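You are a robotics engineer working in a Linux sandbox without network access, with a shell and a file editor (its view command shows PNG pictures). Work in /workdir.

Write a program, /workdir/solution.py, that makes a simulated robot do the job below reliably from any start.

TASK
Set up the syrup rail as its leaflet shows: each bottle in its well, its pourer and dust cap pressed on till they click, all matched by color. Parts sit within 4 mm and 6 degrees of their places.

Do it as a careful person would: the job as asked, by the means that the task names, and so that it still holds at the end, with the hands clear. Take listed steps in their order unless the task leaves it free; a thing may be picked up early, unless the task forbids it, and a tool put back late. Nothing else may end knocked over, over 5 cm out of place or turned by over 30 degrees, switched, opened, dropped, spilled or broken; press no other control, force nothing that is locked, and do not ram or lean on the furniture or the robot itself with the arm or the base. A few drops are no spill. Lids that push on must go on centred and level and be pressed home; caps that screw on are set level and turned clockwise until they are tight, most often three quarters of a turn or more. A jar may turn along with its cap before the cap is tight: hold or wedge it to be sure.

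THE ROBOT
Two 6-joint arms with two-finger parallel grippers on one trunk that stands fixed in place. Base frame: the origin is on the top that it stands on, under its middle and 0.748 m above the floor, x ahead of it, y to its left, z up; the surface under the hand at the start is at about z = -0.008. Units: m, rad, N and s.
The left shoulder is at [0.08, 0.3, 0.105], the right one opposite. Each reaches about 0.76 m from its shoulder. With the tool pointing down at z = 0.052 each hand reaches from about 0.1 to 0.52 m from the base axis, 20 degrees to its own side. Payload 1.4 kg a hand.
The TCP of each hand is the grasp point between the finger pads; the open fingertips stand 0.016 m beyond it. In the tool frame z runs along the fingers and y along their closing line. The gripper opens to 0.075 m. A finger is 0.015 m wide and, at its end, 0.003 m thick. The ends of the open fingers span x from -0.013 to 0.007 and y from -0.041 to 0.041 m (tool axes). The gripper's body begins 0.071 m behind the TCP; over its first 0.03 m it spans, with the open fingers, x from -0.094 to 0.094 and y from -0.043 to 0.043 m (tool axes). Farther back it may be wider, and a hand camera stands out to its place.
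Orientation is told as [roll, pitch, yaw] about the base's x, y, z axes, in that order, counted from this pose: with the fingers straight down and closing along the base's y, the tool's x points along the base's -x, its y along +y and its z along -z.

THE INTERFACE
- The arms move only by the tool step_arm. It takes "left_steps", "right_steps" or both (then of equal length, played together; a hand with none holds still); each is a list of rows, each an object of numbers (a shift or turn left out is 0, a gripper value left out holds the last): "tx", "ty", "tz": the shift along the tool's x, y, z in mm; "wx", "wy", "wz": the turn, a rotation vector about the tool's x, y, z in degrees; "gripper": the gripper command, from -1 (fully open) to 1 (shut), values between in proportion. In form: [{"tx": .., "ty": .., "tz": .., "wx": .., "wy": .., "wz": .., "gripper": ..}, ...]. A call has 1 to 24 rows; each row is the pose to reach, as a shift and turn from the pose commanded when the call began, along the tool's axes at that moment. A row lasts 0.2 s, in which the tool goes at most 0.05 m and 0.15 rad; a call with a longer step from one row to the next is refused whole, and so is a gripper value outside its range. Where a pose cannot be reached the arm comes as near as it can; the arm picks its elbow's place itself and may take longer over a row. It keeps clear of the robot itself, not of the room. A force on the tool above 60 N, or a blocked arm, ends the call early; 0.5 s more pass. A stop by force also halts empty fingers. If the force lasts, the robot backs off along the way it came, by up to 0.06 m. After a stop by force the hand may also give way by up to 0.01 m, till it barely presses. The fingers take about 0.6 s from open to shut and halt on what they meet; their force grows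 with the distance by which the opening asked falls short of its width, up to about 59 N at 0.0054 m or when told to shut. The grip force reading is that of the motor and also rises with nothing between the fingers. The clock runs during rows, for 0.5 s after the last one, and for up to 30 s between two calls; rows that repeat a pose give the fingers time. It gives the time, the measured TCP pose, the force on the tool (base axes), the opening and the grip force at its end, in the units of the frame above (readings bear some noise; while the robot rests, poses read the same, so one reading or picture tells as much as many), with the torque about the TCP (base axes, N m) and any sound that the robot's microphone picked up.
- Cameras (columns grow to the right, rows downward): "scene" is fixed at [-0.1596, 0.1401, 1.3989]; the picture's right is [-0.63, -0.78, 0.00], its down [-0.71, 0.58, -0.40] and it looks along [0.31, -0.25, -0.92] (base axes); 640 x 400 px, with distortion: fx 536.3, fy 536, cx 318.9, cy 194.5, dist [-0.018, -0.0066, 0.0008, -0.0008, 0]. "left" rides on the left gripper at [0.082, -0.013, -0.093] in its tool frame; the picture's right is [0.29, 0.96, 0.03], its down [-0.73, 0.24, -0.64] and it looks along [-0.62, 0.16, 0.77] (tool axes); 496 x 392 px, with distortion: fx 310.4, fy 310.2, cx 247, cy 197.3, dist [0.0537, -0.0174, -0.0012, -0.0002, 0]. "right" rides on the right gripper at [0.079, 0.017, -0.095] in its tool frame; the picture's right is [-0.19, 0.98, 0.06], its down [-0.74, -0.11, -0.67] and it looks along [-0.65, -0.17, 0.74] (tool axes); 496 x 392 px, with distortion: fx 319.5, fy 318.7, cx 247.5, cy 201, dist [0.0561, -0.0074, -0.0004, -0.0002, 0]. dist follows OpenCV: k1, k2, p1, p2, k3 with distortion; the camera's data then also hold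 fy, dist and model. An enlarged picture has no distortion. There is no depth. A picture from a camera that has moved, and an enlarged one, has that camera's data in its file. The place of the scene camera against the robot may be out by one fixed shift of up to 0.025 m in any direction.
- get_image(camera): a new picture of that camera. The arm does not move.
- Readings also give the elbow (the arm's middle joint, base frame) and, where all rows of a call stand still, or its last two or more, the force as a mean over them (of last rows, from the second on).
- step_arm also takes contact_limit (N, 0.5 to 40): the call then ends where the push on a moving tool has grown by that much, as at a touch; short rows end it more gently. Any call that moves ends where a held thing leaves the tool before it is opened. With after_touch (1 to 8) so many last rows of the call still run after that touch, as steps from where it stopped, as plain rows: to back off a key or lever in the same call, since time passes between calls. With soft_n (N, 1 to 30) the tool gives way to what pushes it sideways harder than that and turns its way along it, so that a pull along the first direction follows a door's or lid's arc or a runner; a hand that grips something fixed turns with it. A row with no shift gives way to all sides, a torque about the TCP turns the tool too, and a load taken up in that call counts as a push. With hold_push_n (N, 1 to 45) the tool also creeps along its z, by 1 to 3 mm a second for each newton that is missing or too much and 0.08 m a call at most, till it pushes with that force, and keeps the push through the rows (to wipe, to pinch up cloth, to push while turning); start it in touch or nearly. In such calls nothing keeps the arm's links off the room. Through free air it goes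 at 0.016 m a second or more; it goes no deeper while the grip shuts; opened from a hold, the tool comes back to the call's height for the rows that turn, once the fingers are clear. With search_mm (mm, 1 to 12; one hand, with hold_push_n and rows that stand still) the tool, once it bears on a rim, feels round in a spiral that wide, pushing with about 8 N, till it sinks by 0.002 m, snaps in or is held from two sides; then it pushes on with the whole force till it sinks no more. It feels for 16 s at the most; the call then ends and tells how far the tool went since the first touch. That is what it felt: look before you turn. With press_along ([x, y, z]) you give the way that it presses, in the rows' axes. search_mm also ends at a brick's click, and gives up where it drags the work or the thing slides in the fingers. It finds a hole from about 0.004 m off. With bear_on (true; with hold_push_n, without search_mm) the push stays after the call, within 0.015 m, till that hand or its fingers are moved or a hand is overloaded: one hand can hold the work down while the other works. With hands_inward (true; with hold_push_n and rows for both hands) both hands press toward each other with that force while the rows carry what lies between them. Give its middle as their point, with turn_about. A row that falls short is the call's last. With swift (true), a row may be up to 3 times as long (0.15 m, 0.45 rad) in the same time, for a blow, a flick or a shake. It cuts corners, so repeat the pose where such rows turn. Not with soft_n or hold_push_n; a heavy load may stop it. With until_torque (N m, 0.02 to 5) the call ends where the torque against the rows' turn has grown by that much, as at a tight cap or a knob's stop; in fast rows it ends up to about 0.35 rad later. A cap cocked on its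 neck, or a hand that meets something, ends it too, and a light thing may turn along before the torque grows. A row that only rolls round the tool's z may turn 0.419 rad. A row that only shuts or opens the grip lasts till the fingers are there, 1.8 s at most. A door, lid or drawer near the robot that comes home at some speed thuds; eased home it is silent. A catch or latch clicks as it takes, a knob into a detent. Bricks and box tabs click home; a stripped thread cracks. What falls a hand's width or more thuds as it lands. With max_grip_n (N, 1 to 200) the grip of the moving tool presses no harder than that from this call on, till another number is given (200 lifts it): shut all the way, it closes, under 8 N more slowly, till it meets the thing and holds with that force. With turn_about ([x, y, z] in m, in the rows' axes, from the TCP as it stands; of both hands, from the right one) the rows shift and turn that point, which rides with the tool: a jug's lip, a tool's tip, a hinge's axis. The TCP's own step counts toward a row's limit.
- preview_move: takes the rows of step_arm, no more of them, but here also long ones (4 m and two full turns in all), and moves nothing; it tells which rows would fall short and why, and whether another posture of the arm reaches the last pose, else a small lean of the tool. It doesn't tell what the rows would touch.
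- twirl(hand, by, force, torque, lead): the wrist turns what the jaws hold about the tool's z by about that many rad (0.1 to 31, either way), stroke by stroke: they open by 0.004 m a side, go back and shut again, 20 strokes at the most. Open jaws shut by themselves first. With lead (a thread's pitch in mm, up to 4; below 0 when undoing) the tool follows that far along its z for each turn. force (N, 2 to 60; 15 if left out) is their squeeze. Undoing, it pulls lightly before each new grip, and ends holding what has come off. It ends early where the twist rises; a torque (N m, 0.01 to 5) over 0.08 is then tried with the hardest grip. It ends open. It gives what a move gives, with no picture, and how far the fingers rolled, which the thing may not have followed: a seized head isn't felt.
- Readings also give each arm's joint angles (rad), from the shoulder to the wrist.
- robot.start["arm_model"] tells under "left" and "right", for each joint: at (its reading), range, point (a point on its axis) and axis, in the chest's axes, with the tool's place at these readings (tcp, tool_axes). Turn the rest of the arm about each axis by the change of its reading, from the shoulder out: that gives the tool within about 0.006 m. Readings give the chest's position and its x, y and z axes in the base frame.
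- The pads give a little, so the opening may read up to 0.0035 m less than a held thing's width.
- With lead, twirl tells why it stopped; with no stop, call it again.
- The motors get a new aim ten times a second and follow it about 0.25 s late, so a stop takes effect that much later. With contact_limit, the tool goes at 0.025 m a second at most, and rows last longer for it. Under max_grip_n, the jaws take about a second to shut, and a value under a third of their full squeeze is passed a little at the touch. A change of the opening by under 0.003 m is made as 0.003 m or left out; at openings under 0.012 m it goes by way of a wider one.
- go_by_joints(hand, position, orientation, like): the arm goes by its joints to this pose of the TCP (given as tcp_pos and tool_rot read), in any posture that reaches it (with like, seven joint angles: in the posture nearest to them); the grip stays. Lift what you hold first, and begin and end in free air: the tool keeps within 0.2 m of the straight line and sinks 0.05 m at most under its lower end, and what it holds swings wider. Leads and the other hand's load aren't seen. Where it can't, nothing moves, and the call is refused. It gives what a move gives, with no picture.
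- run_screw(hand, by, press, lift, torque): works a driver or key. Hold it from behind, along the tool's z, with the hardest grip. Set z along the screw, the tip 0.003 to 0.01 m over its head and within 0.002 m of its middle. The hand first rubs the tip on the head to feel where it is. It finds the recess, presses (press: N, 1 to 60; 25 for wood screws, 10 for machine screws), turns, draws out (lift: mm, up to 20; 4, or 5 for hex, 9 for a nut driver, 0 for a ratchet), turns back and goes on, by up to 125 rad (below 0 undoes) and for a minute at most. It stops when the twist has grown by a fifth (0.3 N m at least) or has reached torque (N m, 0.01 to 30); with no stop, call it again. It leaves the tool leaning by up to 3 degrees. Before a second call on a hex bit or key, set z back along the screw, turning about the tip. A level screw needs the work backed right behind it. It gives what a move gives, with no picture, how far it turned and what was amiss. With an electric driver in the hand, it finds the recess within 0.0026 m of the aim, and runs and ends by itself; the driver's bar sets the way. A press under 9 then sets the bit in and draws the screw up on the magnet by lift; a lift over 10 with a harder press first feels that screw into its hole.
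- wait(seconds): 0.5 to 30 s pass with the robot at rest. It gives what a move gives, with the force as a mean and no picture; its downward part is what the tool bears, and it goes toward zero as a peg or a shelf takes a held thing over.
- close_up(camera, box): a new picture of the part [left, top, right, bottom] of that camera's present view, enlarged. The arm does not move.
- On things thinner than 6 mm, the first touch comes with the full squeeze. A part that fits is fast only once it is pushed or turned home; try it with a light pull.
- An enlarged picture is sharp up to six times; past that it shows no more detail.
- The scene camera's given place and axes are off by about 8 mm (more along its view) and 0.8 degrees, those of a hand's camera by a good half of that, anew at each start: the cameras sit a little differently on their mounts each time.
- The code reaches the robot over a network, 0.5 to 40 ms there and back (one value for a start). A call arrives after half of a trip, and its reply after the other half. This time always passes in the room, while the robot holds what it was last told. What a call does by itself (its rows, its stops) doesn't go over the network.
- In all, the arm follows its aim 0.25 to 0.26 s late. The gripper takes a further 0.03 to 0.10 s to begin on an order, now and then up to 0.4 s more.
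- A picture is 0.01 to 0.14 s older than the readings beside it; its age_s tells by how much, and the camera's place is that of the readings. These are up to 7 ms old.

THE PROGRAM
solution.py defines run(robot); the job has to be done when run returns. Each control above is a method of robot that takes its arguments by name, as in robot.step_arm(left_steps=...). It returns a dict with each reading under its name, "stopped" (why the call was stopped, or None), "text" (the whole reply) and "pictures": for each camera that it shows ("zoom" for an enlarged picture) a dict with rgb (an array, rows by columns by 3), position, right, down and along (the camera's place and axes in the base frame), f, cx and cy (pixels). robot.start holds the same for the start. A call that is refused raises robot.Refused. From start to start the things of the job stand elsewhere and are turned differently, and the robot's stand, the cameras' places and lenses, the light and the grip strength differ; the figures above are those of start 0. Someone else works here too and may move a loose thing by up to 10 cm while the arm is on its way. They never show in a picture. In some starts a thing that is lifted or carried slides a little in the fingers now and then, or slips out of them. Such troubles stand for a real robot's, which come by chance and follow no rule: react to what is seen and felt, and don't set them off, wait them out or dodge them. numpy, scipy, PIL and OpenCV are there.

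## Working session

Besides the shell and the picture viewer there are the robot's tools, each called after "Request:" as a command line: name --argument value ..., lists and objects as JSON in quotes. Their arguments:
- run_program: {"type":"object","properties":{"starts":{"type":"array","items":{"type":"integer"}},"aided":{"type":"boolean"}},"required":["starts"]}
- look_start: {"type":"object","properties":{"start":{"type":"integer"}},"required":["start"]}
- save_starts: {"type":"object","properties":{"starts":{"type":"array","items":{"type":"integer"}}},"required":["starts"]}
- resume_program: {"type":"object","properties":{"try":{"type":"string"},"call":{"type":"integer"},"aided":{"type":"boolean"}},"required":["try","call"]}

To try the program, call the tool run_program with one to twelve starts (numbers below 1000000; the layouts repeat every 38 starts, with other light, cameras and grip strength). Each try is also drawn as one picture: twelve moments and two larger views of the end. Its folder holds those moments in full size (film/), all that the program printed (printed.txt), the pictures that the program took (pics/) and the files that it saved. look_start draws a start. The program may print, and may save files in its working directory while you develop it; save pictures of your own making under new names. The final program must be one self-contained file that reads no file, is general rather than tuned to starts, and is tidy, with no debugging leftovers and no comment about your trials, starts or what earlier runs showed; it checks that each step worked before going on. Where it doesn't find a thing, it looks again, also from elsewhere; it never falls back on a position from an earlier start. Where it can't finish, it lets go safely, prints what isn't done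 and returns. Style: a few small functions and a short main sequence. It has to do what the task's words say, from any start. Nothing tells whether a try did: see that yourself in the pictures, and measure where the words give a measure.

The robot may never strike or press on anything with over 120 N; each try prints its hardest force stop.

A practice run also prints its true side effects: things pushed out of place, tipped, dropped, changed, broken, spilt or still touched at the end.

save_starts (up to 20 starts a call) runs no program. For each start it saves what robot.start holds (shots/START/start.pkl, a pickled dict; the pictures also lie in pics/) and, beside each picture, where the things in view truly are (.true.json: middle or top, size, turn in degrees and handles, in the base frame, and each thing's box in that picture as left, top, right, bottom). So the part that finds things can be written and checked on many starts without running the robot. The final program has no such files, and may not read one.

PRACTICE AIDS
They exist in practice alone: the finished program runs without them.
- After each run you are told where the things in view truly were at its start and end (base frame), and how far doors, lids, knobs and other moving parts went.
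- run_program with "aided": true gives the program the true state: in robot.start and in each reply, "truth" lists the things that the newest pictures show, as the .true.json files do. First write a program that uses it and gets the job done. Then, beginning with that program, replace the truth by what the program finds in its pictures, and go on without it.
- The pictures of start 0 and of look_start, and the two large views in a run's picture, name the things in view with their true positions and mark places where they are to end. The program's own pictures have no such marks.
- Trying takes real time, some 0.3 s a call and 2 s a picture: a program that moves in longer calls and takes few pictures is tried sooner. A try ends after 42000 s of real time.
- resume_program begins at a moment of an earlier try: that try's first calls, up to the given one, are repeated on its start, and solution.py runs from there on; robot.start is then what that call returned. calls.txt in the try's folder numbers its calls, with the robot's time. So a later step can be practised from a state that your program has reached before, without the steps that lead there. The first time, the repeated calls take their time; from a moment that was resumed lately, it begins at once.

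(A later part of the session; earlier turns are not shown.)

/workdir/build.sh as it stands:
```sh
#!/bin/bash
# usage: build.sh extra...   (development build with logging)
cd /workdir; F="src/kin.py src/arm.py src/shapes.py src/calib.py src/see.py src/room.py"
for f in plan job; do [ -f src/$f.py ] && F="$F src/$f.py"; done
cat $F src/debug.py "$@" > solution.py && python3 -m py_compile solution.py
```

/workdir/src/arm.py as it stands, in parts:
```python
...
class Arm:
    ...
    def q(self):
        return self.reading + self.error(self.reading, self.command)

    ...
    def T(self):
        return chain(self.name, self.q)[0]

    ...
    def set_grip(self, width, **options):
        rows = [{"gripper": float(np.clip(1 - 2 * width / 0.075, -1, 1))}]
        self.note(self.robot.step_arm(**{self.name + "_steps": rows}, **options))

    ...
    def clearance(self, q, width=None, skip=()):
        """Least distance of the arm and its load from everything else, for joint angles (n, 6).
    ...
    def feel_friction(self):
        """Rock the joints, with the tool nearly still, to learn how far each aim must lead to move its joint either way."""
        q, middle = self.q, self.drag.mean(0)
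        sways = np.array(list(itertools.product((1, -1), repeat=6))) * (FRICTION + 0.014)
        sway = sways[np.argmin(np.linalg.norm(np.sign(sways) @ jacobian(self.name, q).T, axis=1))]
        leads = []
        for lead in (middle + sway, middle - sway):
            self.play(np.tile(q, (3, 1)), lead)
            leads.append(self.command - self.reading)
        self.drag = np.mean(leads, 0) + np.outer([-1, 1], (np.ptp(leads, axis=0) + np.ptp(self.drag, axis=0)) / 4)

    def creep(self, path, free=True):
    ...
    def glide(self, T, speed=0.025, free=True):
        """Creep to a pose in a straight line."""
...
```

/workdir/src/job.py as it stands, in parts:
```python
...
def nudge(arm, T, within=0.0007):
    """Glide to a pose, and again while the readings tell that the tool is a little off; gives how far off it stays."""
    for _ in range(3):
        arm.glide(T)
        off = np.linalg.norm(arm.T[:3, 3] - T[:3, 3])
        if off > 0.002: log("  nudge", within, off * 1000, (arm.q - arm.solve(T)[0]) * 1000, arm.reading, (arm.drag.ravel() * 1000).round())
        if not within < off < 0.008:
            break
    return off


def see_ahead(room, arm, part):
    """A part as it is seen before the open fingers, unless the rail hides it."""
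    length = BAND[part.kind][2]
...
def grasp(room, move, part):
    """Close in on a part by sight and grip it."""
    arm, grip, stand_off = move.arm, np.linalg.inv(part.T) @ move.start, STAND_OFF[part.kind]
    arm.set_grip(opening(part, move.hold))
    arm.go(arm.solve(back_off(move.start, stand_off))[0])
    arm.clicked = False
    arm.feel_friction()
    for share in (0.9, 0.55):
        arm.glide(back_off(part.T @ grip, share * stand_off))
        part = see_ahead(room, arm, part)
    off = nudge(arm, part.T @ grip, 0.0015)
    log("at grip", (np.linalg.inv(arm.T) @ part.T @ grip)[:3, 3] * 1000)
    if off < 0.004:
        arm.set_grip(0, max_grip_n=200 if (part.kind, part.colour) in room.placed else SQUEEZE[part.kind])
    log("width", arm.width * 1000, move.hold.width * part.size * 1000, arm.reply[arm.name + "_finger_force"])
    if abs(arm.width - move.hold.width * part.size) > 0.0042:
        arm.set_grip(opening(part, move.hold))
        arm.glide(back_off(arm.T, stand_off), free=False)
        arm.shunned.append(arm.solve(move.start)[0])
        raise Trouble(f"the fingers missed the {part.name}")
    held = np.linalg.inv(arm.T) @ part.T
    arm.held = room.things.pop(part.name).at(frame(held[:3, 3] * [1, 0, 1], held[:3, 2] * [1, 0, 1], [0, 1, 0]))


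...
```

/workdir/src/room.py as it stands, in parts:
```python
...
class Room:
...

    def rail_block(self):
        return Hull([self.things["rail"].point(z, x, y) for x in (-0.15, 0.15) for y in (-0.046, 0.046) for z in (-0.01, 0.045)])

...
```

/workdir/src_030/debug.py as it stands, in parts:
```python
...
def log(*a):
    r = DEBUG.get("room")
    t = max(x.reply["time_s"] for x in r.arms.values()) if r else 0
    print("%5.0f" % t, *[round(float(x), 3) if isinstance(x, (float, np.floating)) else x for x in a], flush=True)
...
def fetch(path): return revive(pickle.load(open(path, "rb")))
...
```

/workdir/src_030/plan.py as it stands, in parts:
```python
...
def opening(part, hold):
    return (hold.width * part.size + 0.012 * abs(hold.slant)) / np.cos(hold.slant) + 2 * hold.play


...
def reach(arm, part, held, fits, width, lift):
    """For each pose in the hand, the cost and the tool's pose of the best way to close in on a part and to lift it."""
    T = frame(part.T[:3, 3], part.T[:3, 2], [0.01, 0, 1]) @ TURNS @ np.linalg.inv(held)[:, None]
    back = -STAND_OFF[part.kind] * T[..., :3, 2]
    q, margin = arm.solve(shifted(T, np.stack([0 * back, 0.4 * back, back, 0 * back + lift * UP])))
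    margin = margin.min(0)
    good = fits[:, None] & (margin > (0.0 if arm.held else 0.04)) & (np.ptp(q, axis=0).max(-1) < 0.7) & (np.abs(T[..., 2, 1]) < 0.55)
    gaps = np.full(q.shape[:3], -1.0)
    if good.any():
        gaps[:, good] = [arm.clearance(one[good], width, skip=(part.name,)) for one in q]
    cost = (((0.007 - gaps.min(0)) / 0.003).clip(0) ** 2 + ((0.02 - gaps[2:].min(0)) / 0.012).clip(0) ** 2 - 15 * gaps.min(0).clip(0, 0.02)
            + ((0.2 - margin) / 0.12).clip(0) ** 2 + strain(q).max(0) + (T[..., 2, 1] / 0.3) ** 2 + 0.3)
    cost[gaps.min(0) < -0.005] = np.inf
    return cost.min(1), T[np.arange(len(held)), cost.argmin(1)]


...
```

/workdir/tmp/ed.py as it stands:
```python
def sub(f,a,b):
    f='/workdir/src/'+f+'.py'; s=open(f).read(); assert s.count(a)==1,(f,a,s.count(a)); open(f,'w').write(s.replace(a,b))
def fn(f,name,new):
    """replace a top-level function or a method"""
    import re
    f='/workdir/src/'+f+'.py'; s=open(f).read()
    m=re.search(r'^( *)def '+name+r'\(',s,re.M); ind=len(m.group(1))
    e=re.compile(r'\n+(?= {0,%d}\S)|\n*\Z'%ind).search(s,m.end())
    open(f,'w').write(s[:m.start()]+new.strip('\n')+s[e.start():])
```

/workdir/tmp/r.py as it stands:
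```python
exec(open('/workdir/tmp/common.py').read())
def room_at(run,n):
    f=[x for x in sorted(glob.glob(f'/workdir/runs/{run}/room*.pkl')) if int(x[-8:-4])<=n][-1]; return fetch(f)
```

View /workdir/tmp/a.png

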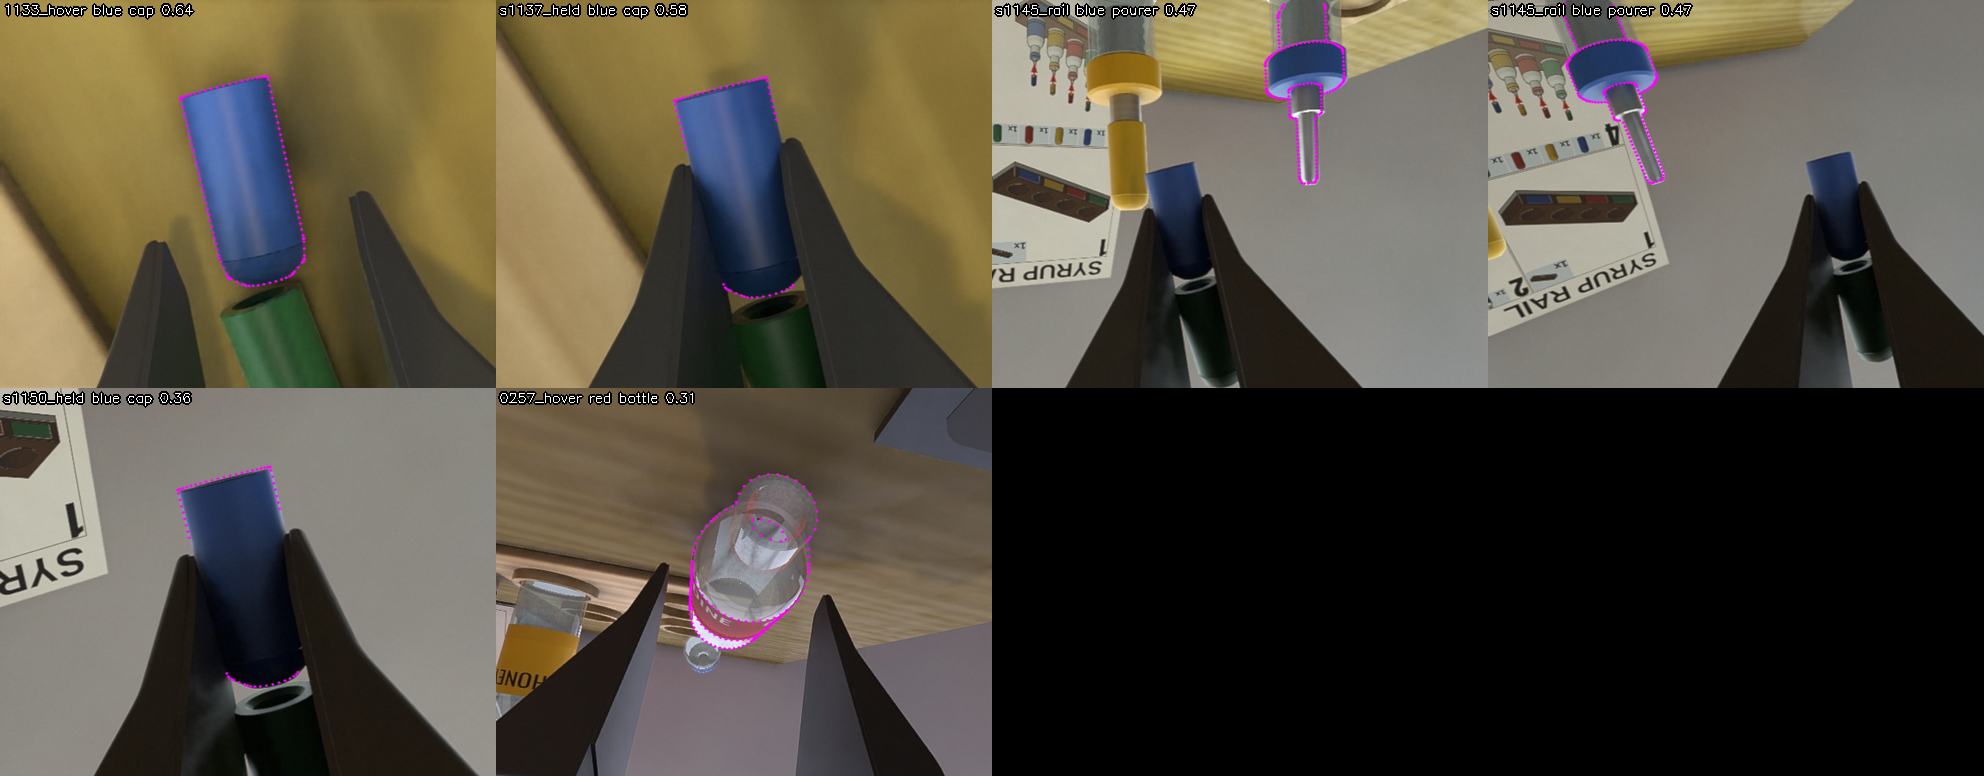

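```bash
cd /workdir && cat > tmp/t2.py <<'E'
exec(open('/workdir/tmp/common.py').read())
D=[]
for f in sorted(glob.glob('runs/030_start*/room*.pkl')):
    r=fetch(f)
    for a in r.arms.values(): D.append(a.drag.copy())
D=np.unique(np.array(D).reshape(-1,12),axis=0).reshape(-1,2,6)*1000
print(len(D))
for nm,v in (('low',D[:,0]),('high',D[:,1]),('mid',D.mean(1)),('half',np.ptp(D,axis=1)/2)):
    print(nm); print(np.percentile(v,[0,2,10,50,90,98,100],axis=0).round())
E
python tmp/t2.py; cat runs/030_*/printed.txt | grep "at grip" | sed 's/.*\[//; s/\]//' | awk '{d=sqrt($1*$1+$2*$2+$3*$3); h[int(d*2)]++} END {for(i=0;i<20;i++) print i/2, h[i]}' | tr '\n' ';'; cat src/kin.py src/calib.py | head -210
```

```text
221
low
[[-23. -50. -35. -65. -60. -24.]
 [-13. -35. -31. -47. -33. -17.]
 [ -9. -30. -27. -32. -19. -13.]
 [ -6. -22. -21. -17. -13. -10.]
 [ -3. -13. -14. -11.  -9.  -7.]
 [ -2.  -8.  -9.  -5.  -5.  -2.]
 [  0.  -6.  -1.  -4.   6.   6.]]
high
[[ -3.  -5.   0. -10. -14.  -3.]
 [  3.   4.   2.   0.   2.   3.]
 [  4.   8.   8.   5.   8.   7.]
 [  7.  15.  13.  12.  12.  11.]
 [ 10.  21.  19.  18.  18.  14.]
 [ 12.  32.  27.  22.  33.  16.]
 [ 17.  41.  36.  30.  45.  23.]]
mid
[[ -7. -25. -15. -27. -33. -10.]
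 [ -4. -12. -13. -20. -13.  -5.]
 [ -2.  -7.  -9. -13.  -4.  -3.]
 [  0.  -3.  -4.  -2.  -0.   0.]
 [  2.   1.   2.   2.   4.   3.]
 [  4.   3.   6.   6.  13.   7.]
 [  6.   6.  11.   9.  21.  11.]]
half
[[ 3.  7.  8.  6.  8.  5.]
 [ 4.  8. 11.  9.  9.  6.]
 [ 5. 11. 14. 11. 11.  8.]
 [ 6. 18. 17. 15. 13. 10.]
 [ 8. 24. 20. 21. 16. 12.]
 [12. 29. 24. 32. 22. 14.]
 [17. 35. 28. 39. 27. 19.]]
0 19;0.5 63;1 98;1.5 12;2 8;2.5 6;3 5;3.5 1;4 2;4.5 1;5 4;5.5 3;6 2;6.5 2;7 ;7.5 ;8 1;8.5 1;9 ;9.5 ;import contextlib
import copy
import itertools
from collections import namedtuple

import cv2
import numpy as np
from scipy.sparse.csgraph import dijkstra
from scipy.spatial import ConvexHull
from scipy.spatial.transform import Rotation as Rot

UP = np.array([0.0, 0.0, 1.0])
SIDE = {"left": 1.0, "right": -1.0}
DOWN_POSE = np.diag([-1.0, 1.0, -1.0])
UPPER, FORE, FORE_BEND, WRIST = 0.264, 0.25224, 0.24017, 0.074
TCP_OFFSET = np.array([0.0440, 0.0, 0.1662])
Q_LOW = np.array([-2.583, -1.535, 0.035, -1.535, 0.035, -2.059])
Q_HIGH = np.array([3.019, 2.059, 3.054, 1.535, 3.106, 2.059])
SWING = np.array([0.5, 0.5, 0.4, 0.25, 0.18, 0.14])
RANDOM = np.random.default_rng(0)


def unit(v):
    v = np.asarray(v, float)
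    return v / np.maximum(np.linalg.norm(v, axis=-1, keepdims=True), 1e-12)


def pose(R, p):
    T = np.zeros(np.broadcast_shapes(np.shape(R)[:-2], np.shape(p)[:-1]) + (4, 4))
    T[..., :3, :3], T[..., :3, 3], T[..., 3, 3] = R, p, 1.0
    return T


def chain(hand, q):
    """Tool pose, joint points and joint axes for (batches of) six joint angles."""
    q = np.asarray(q, float)
    side = SIDE[hand]
    a = [q[..., i, None] for i in range(6)]
    out = np.cos(a[0]) * [1, 0, 0] - side * np.sin(a[0]) * [0, 1, 0]
    normal = np.cross(UP, out)
    lean = lambda t: np.sin(t) * out + np.cos(t) * UP
    base = np.array([0.06, 0.3 * side, 0.105]) + 0 * out
    shoulder = base + 0.02 * out
    elbow = shoulder + UPPER * lean(a[1])
    wrist = elbow + FORE * lean(a[1] + a[2] - FORE_BEND)
    link = lean(a[1] + a[2] + a[3])
    centre = wrist + WRIST * link
    x0 = np.cross(normal, link)
    z = np.sin(a[4]) * link - side * np.cos(a[4]) * normal
    x = np.cos(a[5]) * x0 - side * np.sin(a[5]) * np.cross(z, x0)
    R = np.stack([x, np.cross(z, x), z], -1)
    points = np.stack([base, shoulder, elbow, wrist, centre, centre], -2)
    axes = np.stack([-side * UP + 0 * out, normal, normal, normal, -side * x0, -side * z], -2)
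    return pose(R, centre + R @ TCP_OFFSET), points, axes


def inverse(hand, T, zero_error=0.0):
    """Joint angles for (batches of) tool poses, and their margin to the limits (below 0: out of reach)."""
    side = SIDE[hand]
    x, z = T[..., :3, 0], T[..., :3, 2]
    centre = T[..., :3, 3] - T[..., :3, :3] @ TCP_OFFSET - [0.06, 0.3 * side, 0.105]
    out = unit(centre * [1, 1, 0])
    normal = np.cross(UP, out)
    dot = lambda u, v: (u * v).sum(-1)
    link = unit(z - dot(z, normal)[..., None] * normal)
    wrist = centre - WRIST * link - 0.02 * out
    far = np.linalg.norm(wrist, axis=-1)
    bend = np.arccos(np.clip((far ** 2 - UPPER ** 2 - FORE ** 2) / (2 * UPPER * FORE), -1, 1))
    q2 = np.arctan2(dot(wrist, out), wrist[..., 2]) - np.arctan2(FORE * np.sin(bend), UPPER + FORE * np.cos(bend))
    q3 = bend + FORE_BEND
    q4 = (np.arctan2(dot(link, out), link[..., 2]) - q2 - q3 + np.pi) % (2 * np.pi) - np.pi
    x0 = np.cross(normal, link)
    q = np.stack([-side * np.arctan2(out[..., 1], out[..., 0]), q2, q3, q4,
                  np.arccos(np.clip(-side * dot(z, normal), -1, 1)),
                  np.arctan2(-side * dot(x, np.cross(z, x0)), dot(x, x0))], -1)
    return q, np.minimum(np.minimum(q - zero_error - Q_LOW, Q_HIGH - q + zero_error).min(-1), 0.5 * (bend - 0.2))


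def jacobian(hand, q, point=None):
    """How a point that rides with the tool (the TCP unless given) moves with each joint."""
    T, points, axes = chain(hand, q)
    return np.cross(axes, (T[:3, 3] if point is None else point) - points).T


def read_pose(r, hand):
    return pose(Rot.from_euler("xyz", r[hand + "_tool_rot"]).as_matrix() @ DOWN_POSE, r[hand + "_tcp_pos"])


def read_joints(r, hand):
    return np.delete(np.array(r[hand + "_joint angles"], float), 2)


# ---------------------------------------------------------------- calibration on the leaflet's print

def print_features(picture, sheet):
    """SIFT features of the picture as seen square to the sheet: their pixels, descriptors and places on it."""
    u, v = np.meshgrid(np.arange(-0.36, 0.36, 0.0009), np.arange(-0.25, 0.25, 0.0009))
    places = (sheet[:3, 3] + u[..., None] * sheet[:3, 0] + v[..., None] * sheet[:3, 1]).astype(np.float32)
    grey = sample(cv2.cvtColor(picture.rgb, cv2.COLOR_RGB2GRAY), picture.pixels(places))
    points, descriptors = cv2.SIFT_create(900, contrastThreshold=0.025).detectAndCompute(grey, sight_mask(picture, places))
    if len(points) < 30:
        return None
    places = sample(places, np.array([[p.pt for p in points]]))[0]
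    return picture.pixels(places), descriptors, places


def common_points(a, b):
    """Pixels of the same spots of one plane in two sets of features, (n, 2, 2)."""
    likeness = unit(a[1]).astype(np.float32) @ unit(b[1]).astype(np.float32).T
    best = likeness.argmax(1)
    second, first = np.partition(likeness, -2, axis=1)[:, -2:].T
    clear = (1 - first < 0.6 * (1 - second)) & (likeness.argmax(0)[best] == np.arange(len(best)))
    pairs = np.stack([a[0][clear], b[0][best[clear]]], 1)
    if len(pairs) < 25:
        return pairs[:0]
    return pairs[cv2.findHomography(pairs[:, 0], pairs[:, 1], cv2.RANSAC, 0.8)[1].ravel() > 0]


def match_prints(pictures, sheet):
    """Picture numbers (n, 2) and viewing rays in camera axes (n, 2, 3) of spots seen twice."""
    features = [print_features(p, sheet) for p in pictures]
    numbers, rays = [], []
    links = np.zeros(len(pictures))
    for i, j in RANDOM.permutation(list(itertools.combinations(range(len(pictures)), 2))):
        if features[i] and features[j] and min(links[i], links[j]) < 7:
            pairs = RANDOM.permutation(common_points(features[i], features[j]))[:30]
            if len(pairs) >= 22:
                links[[i, j]] += 1
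                numbers += [(i, j)] * len(pairs)
                rays += list(np.stack([pictures[k].rays(pairs[:, n]) @ pictures[k].T[:3, :3] for n, k in enumerate((i, j))], 1))
    return np.array(numbers), np.array(rays), links > 1


def fingertips(pictures, mount):
    """Viewing rays (camera axes) of the two open fingertips: the ends of what stays dark in all pictures."""
    lightest = np.sort([cv2.cvtColor(p.rgb, cv2.COLOR_RGB2GRAY) for p in pictures], 0)[-5:-1].mean(0).astype(np.float32)
    T = pictures[0].T @ np.linalg.inv(mount)
    steps = np.arange(-60, 61) * 0.0002
    rays = []
    for side in (-1, 1):
        tip = TIP * [1, side, 1]
        across = frame(tip, tip - mount[:3, 3], UP)
        points = tip - steps[:, None, None] * across[:3, 0] + steps[:, None] * across[:3, 1]
        patch = sample(lightest, pictures[0].pixels(carry(T, points)))
        dark = patch < (np.percentile(patch[-20:], 8) + np.median(patch[:40])) / 2
        labels = cv2.connectedComponents(dark.astype(np.uint8))[1]
        finger = labels == 1 + np.argmax(np.bincount(labels[-1], minlength=2)[1:])
        row = np.argmax(finger.sum(1) >= 6)
        column = np.average(np.arange(len(steps)), weights=finger[row:row + 6].sum(0) + 1e-9)
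        end = tip - steps[row] * across[:3, 0] + np.interp(column, np.arange(len(steps)), steps) * across[:3, 1]
        rays.append(unit(end - mount[:3, 3]) @ mount[:3, :3])
    return np.array(rays)


TIP = np.array([0.0046, 0.0391, 0.016])
ARM_SPREAD = np.r_[0.02, 0.02, 0.02, 0.07, 0.07, 0.07, [0.003] * 3, [0.006] * 3, 0.4 * GIVE]


def calibrate(pictures, sheet, arms):
    """Fit each arm's joint errors and camera mount so that all pictures agree on the sheet's print; gives the printed spots."""
    numbers, rays, linked = match_prints(pictures, sheet)
    own = {name: [i for i, p in enumerate(pictures) if p.hand == name] for name in arms}
    if min(linked[i].sum() for i in own.values()) < 9:
        raise Trouble("the leaflet was seen too seldom")
    tips = {name: fingertips([pictures[i] for i in own[name]], arms[name].told_mount) for name in arms}
    readings = {name: np.array([[pictures[i].reading, pictures[i].command] for i in own[name]]).swapaxes(0, 1) for name in arms}
    spread = np.r_[ARM_SPREAD, ARM_SPREAD, 0.1, 0.3, 0.3, np.full(6 * len(pictures), 0.0015)]

    def spots(x):
        cameras = np.zeros((len(pictures), 4, 4))
        tip_miss = []
        for (name, arm), y in zip(arms.items(), x[:30].reshape(2, 15)):
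            arm.zero_error, arm.mount, arm.give = y[:6], arm.told_mount @ twist(y[6:12]), GIVE + y[12:]
            q = readings[name][0] + arm.error(*readings[name]) + x[33:].reshape(-1, 6)[own[name]]
            cameras[own[name]] = chain(name, q)[0] @ arm.mount
            tip_miss.append(np.cross(carry(np.linalg.inv(arm.mount), TIP * [[1, -1, 1], [1, 1, 1]]), tips[name]))
        plane = sheet @ twist([0, 0, *x[30:33], 0])
        local = (np.linalg.inv(plane) @ cameras)[numbers]
        way = np.einsum("nkij,nkj->nki", local[..., :3, :3], rays)
        far = -local[..., 2, 3:] / way[..., 2:]
        on_plane = local[..., :3, 3] + far * way
        gain = np.abs(way[..., 2:] / far).min(1) / 0.0008
        return (on_plane[:, 0] - on_plane[:, 1])[:, :2] * gain, np.ravel(tip_miss) / 0.0005, carry(plane, on_plane.mean(1))

    def misfit(x):
        return np.concatenate([np.ravel(part) for part in spots(x * spread)[:2]])

    x = np.zeros(len(spread))
    for count, tolerance in [(33, t) for t in (300, 100, 30, 10, 10, 5, 5)] + [(len(x), t) for t in (5, 2)]:
        miss = misfit(x)
        J = np.array([misfit(x + step) - miss for step in 1e-3 * np.eye(len(x))[:count]]).T * 1e3
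        change = np.zeros(count)
        for _ in range(3):
            weighted = J.T / (1 + ((miss + J @ change) / tolerance) ** 2)
            change = -np.linalg.solve(weighted @ J + np.eye(count), weighted @ miss + x[:count])
        x[:count] += change
    miss, _, printed = spots(x * spread)
    log("calibrated", np.median(np.abs(miss)), linked.sum(), len(pictures), [a.zero_error * 1000 for a in arms.values()])
    if np.median(np.abs(miss)) > 2:
        raise Trouble("the pictures of the leaflet do not agree")
    return printed[np.abs(miss).max(1) < 3]
```

```bash
cd /workdir && cat > tmp/e31.py <<'E'
import sys; sys.path.insert(0,'tmp')
from ed import *
sub('job','''    off = nudge(arm, part.T @ grip, 0.0015)
    log("at grip", (np.linalg.inv(arm.T) @ part.T @ grip)[:3, 3] * 1000)
    if off < 0.004:
''','''    off = nudge(arm, part.T @ grip, 0.0015)
    if off > 0.003:
        # A finger may have landed on something beside the part.
        arm.set_grip(opening(part, move.hold._replace(play=0.0015)))
        off = nudge(arm, part.T @ grip, 0.0015)
    log("at grip", (np.linalg.inv(arm.T) @ part.T @ grip)[:3, 3] * 1000)
    if off < 0.0065:
''')
sub('job','''    for _ in range(3):
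        arm.glide(T)
        off = np.linalg.norm(arm.T[:3, 3] - T[:3, 3])
''','''    drag = arm.drag.copy()
    for _ in range(3):
        arm.glide(T)
        off = np.linalg.norm(arm.T[:3, 3] - T[:3, 3])
''')
sub('job','''        if not within < off < 0.008:
            break
    return off
''','''        if not within < off < 0.008:
            break
    if off > 0.003:
        # What held the tool back was not the joints' friction.
        arm.drag = drag
    return off
''')
sub('arm','''        self.drag = np.mean(leads, 0) + np.outer([-1, 1], (np.ptp(leads, axis=0) + np.ptp(self.drag, axis=0)) / 4)
''','''        band = (np.ptp(leads, axis=0) + np.minimum(np.ptp(self.drag, axis=0), 2 * np.abs(sway))) / 2
        self.drag = np.mean(leads, 0) + np.outer([-0.5, 0.5], band)
''')
sub('plan','''        gaps[:, good] = [arm.clearance(one[good], width, skip=(part.name,)) for one in q]
''','''        gaps[:, good] = [arm.clearance(one[good], width, skip=(part.name,)) for one in q]
        # No other loose part may come between the fingers.
        gaps[0, good] = np.minimum(gaps[0, good], arm.clearance(q[0, good], 0.0, skip=(part.name, *arm.room.settled())))
''')
sub('room','''    def rail_block(self):''','''    def settled(self):
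        """Names of the things that are not to be picked up."""
        return ["rail", "board"] + [f"{colour} {kind}" for kind, colour in self.placed]

    def rail_block(self):''')
E
python tmp/e31.py && ./build.sh && cat tmp/p3.py && python tmp/p3.py 030_start27 "blue cap" 1123; python tmp/p3.py 030_start27 "green cap" 875 1312;
```

```text
exec(open('/workdir/tmp/r.py').read())
run,name=sys.argv[1:3]
for n in sys.argv[3:]:
    room=room_at(run,int(n)); room.placed={tuple(x) for x in room.placed}; part=room.things[name]; holds=HOLDS[part.kind]
    print(n,part.T[:3,3],part.T[:3,2],'seat',room.seat(part.kind,part.colour).T[:3,3],[len(a.shunned) for a in room.arms.values()],[a.q for a in room.arms.values()])
    for nm,o in (('start',options(room,part,holds)),('end',options(room,room.seat(part.kind,part.colour),holds,True))):
        for (arm,h),(c,T) in o.items():
            if h.seats and h.cost<.5: print('  ',nm,arm.name,h[0],{int(round(np.degrees(t))):round(float(x),1) for t,x in zip(TILTS,c) if x<15})
1123 [ 0.14 -0.42  0.  ] [ 0.45  0.89 -0.02] seat [0.27 0.01 0.16] [0, 0] [array([-0.49, -0.6 ,  1.92,  0.97,  1.59, -0.01]), array([-0.29,  0.08,  2.22,  1.22,  1.82, -0.72])]
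   start right 0.018 {-115: 11.4, -110: 1.4, -105: 1.2, -100: 1.1, -95: 0.9, -90: 0.9, -85: 1.6, -80: 2.5, -75: 3.6, -70: 5.4, -65: 6.0, -60: 6.5, -55: 7.1, -50: 12.1, 65: 14.0, 70: 13.1, 75: 11.9, 80: 10.4, 85: 8.0, 90: 6.1, 95: 4.2, 100: 4.1, 105: 4.7, 110: 6.6, 115: 11.6}
   start left 0.018 {}
   end left 0.018 {20: 0.7, 25: 0.4, 30: 0.2, 35: 0.2, 40: 0.2, 45: 0.2, 50: 0.2, 55: 0.2, 60: 0.3, 65: 0.5, 70: 0.8, 75: 1.2, 80: 1.8, 85: 2.6, 90: 3.5, 95: 4.8, 100: 7.8}
   end right 0.018 {20: 0.6, 25: 0.4, 30: 0.2, 35: 0.2, 40: 0.2, 45: 0.2, 50: 0.2, 55: 0.2, 60: 0.3, 65: 0.5, 70: 0.8, 75: 1.2, 80: 1.8, 85: 2.6, 90: 3.5, 95: 4.8, 100: 7.5}
875 [ 0.16 -0.39  0.  ] [0.33 0.94 0.06] seat [ 0.32 -0.19  0.16] [0, 0] [array([-0.49, -0.6 ,  1.92,  0.97,  1.59, -0.01]), array([-0.49,  0.34,  1.93,  1.43,  1.4 , -0.6 ])]
   start right 0.018 {-110: 12.3, -105: 7.9, -100: 4.9, -95: 4.1, -90: 3.3, -85: 2.4, -80: 2.8, -75: 3.4, -70: 3.9, -65: 4.5, -60: 5.1, -55: 5.7, -50: 7.5, -45: 12.3, 55: 8.6, 60: 7.2, 65: 3.7, 70: 3.4, 75: 3.2, 80: 2.9, 85: 2.5, 90: 2.7, 95: 3.1, 100: 3.5, 105: 4.3, 110: 9.3}
   start left 0.018 {}
   end right 0.018 {20: 0.6, 25: 0.4, 30: 0.2, 35: 0.2, 40: 0.2, 45: 0.2, 50: 0.2, 55: 0.2, 60: 0.3, 65: 0.7, 70: 1.2, 75: 2.0, 80: 3.0, 85: 4.2, 90: 6.0}
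   end left 0.018 {45: 1.0, 50: 0.2, 55: 0.2, 60: 0.3, 65: 0.5, 70: 0.8, 75: 1.2, 80: 1.8, 85: 2.5, 90: 3.5, 95: 4.7, 100: 6.2}
1312 [ 0.07  0.02 -0.  ] [-0.55 -0.83  0.  ] seat [ 0.32 -0.19  0.15] [0, 1] [array([ 1.29,  0.05,  1.82,  1.23,  1.24, -1.59]), array([-0.51, -0.59,  1.88,  1.03,  1.59,  0.06])]
   start left 0.018 {}
   start right 0.018 {}
   end right 0.018 {20: 0.6, 25: 0.4, 30: 0.2, 35: 0.2, 40: 0.2, 45: 0.2, 50: 0.2, 55: 0.2, 60: 0.4, 65: 0.7, 70: 1.3, 75: 2.1, 80: 3.1, 85: 4.3, 90: 6.3}
   end left 0.018 {45: 0.8, 50: 0.2, 55: 0.2, 60: 0.3, 65: 0.5, 70: 0.8, 75: 1.2, 80: 1.8, 85: 2.5, 90: 3.5, 95: 4.7, 100: 6.1}
```

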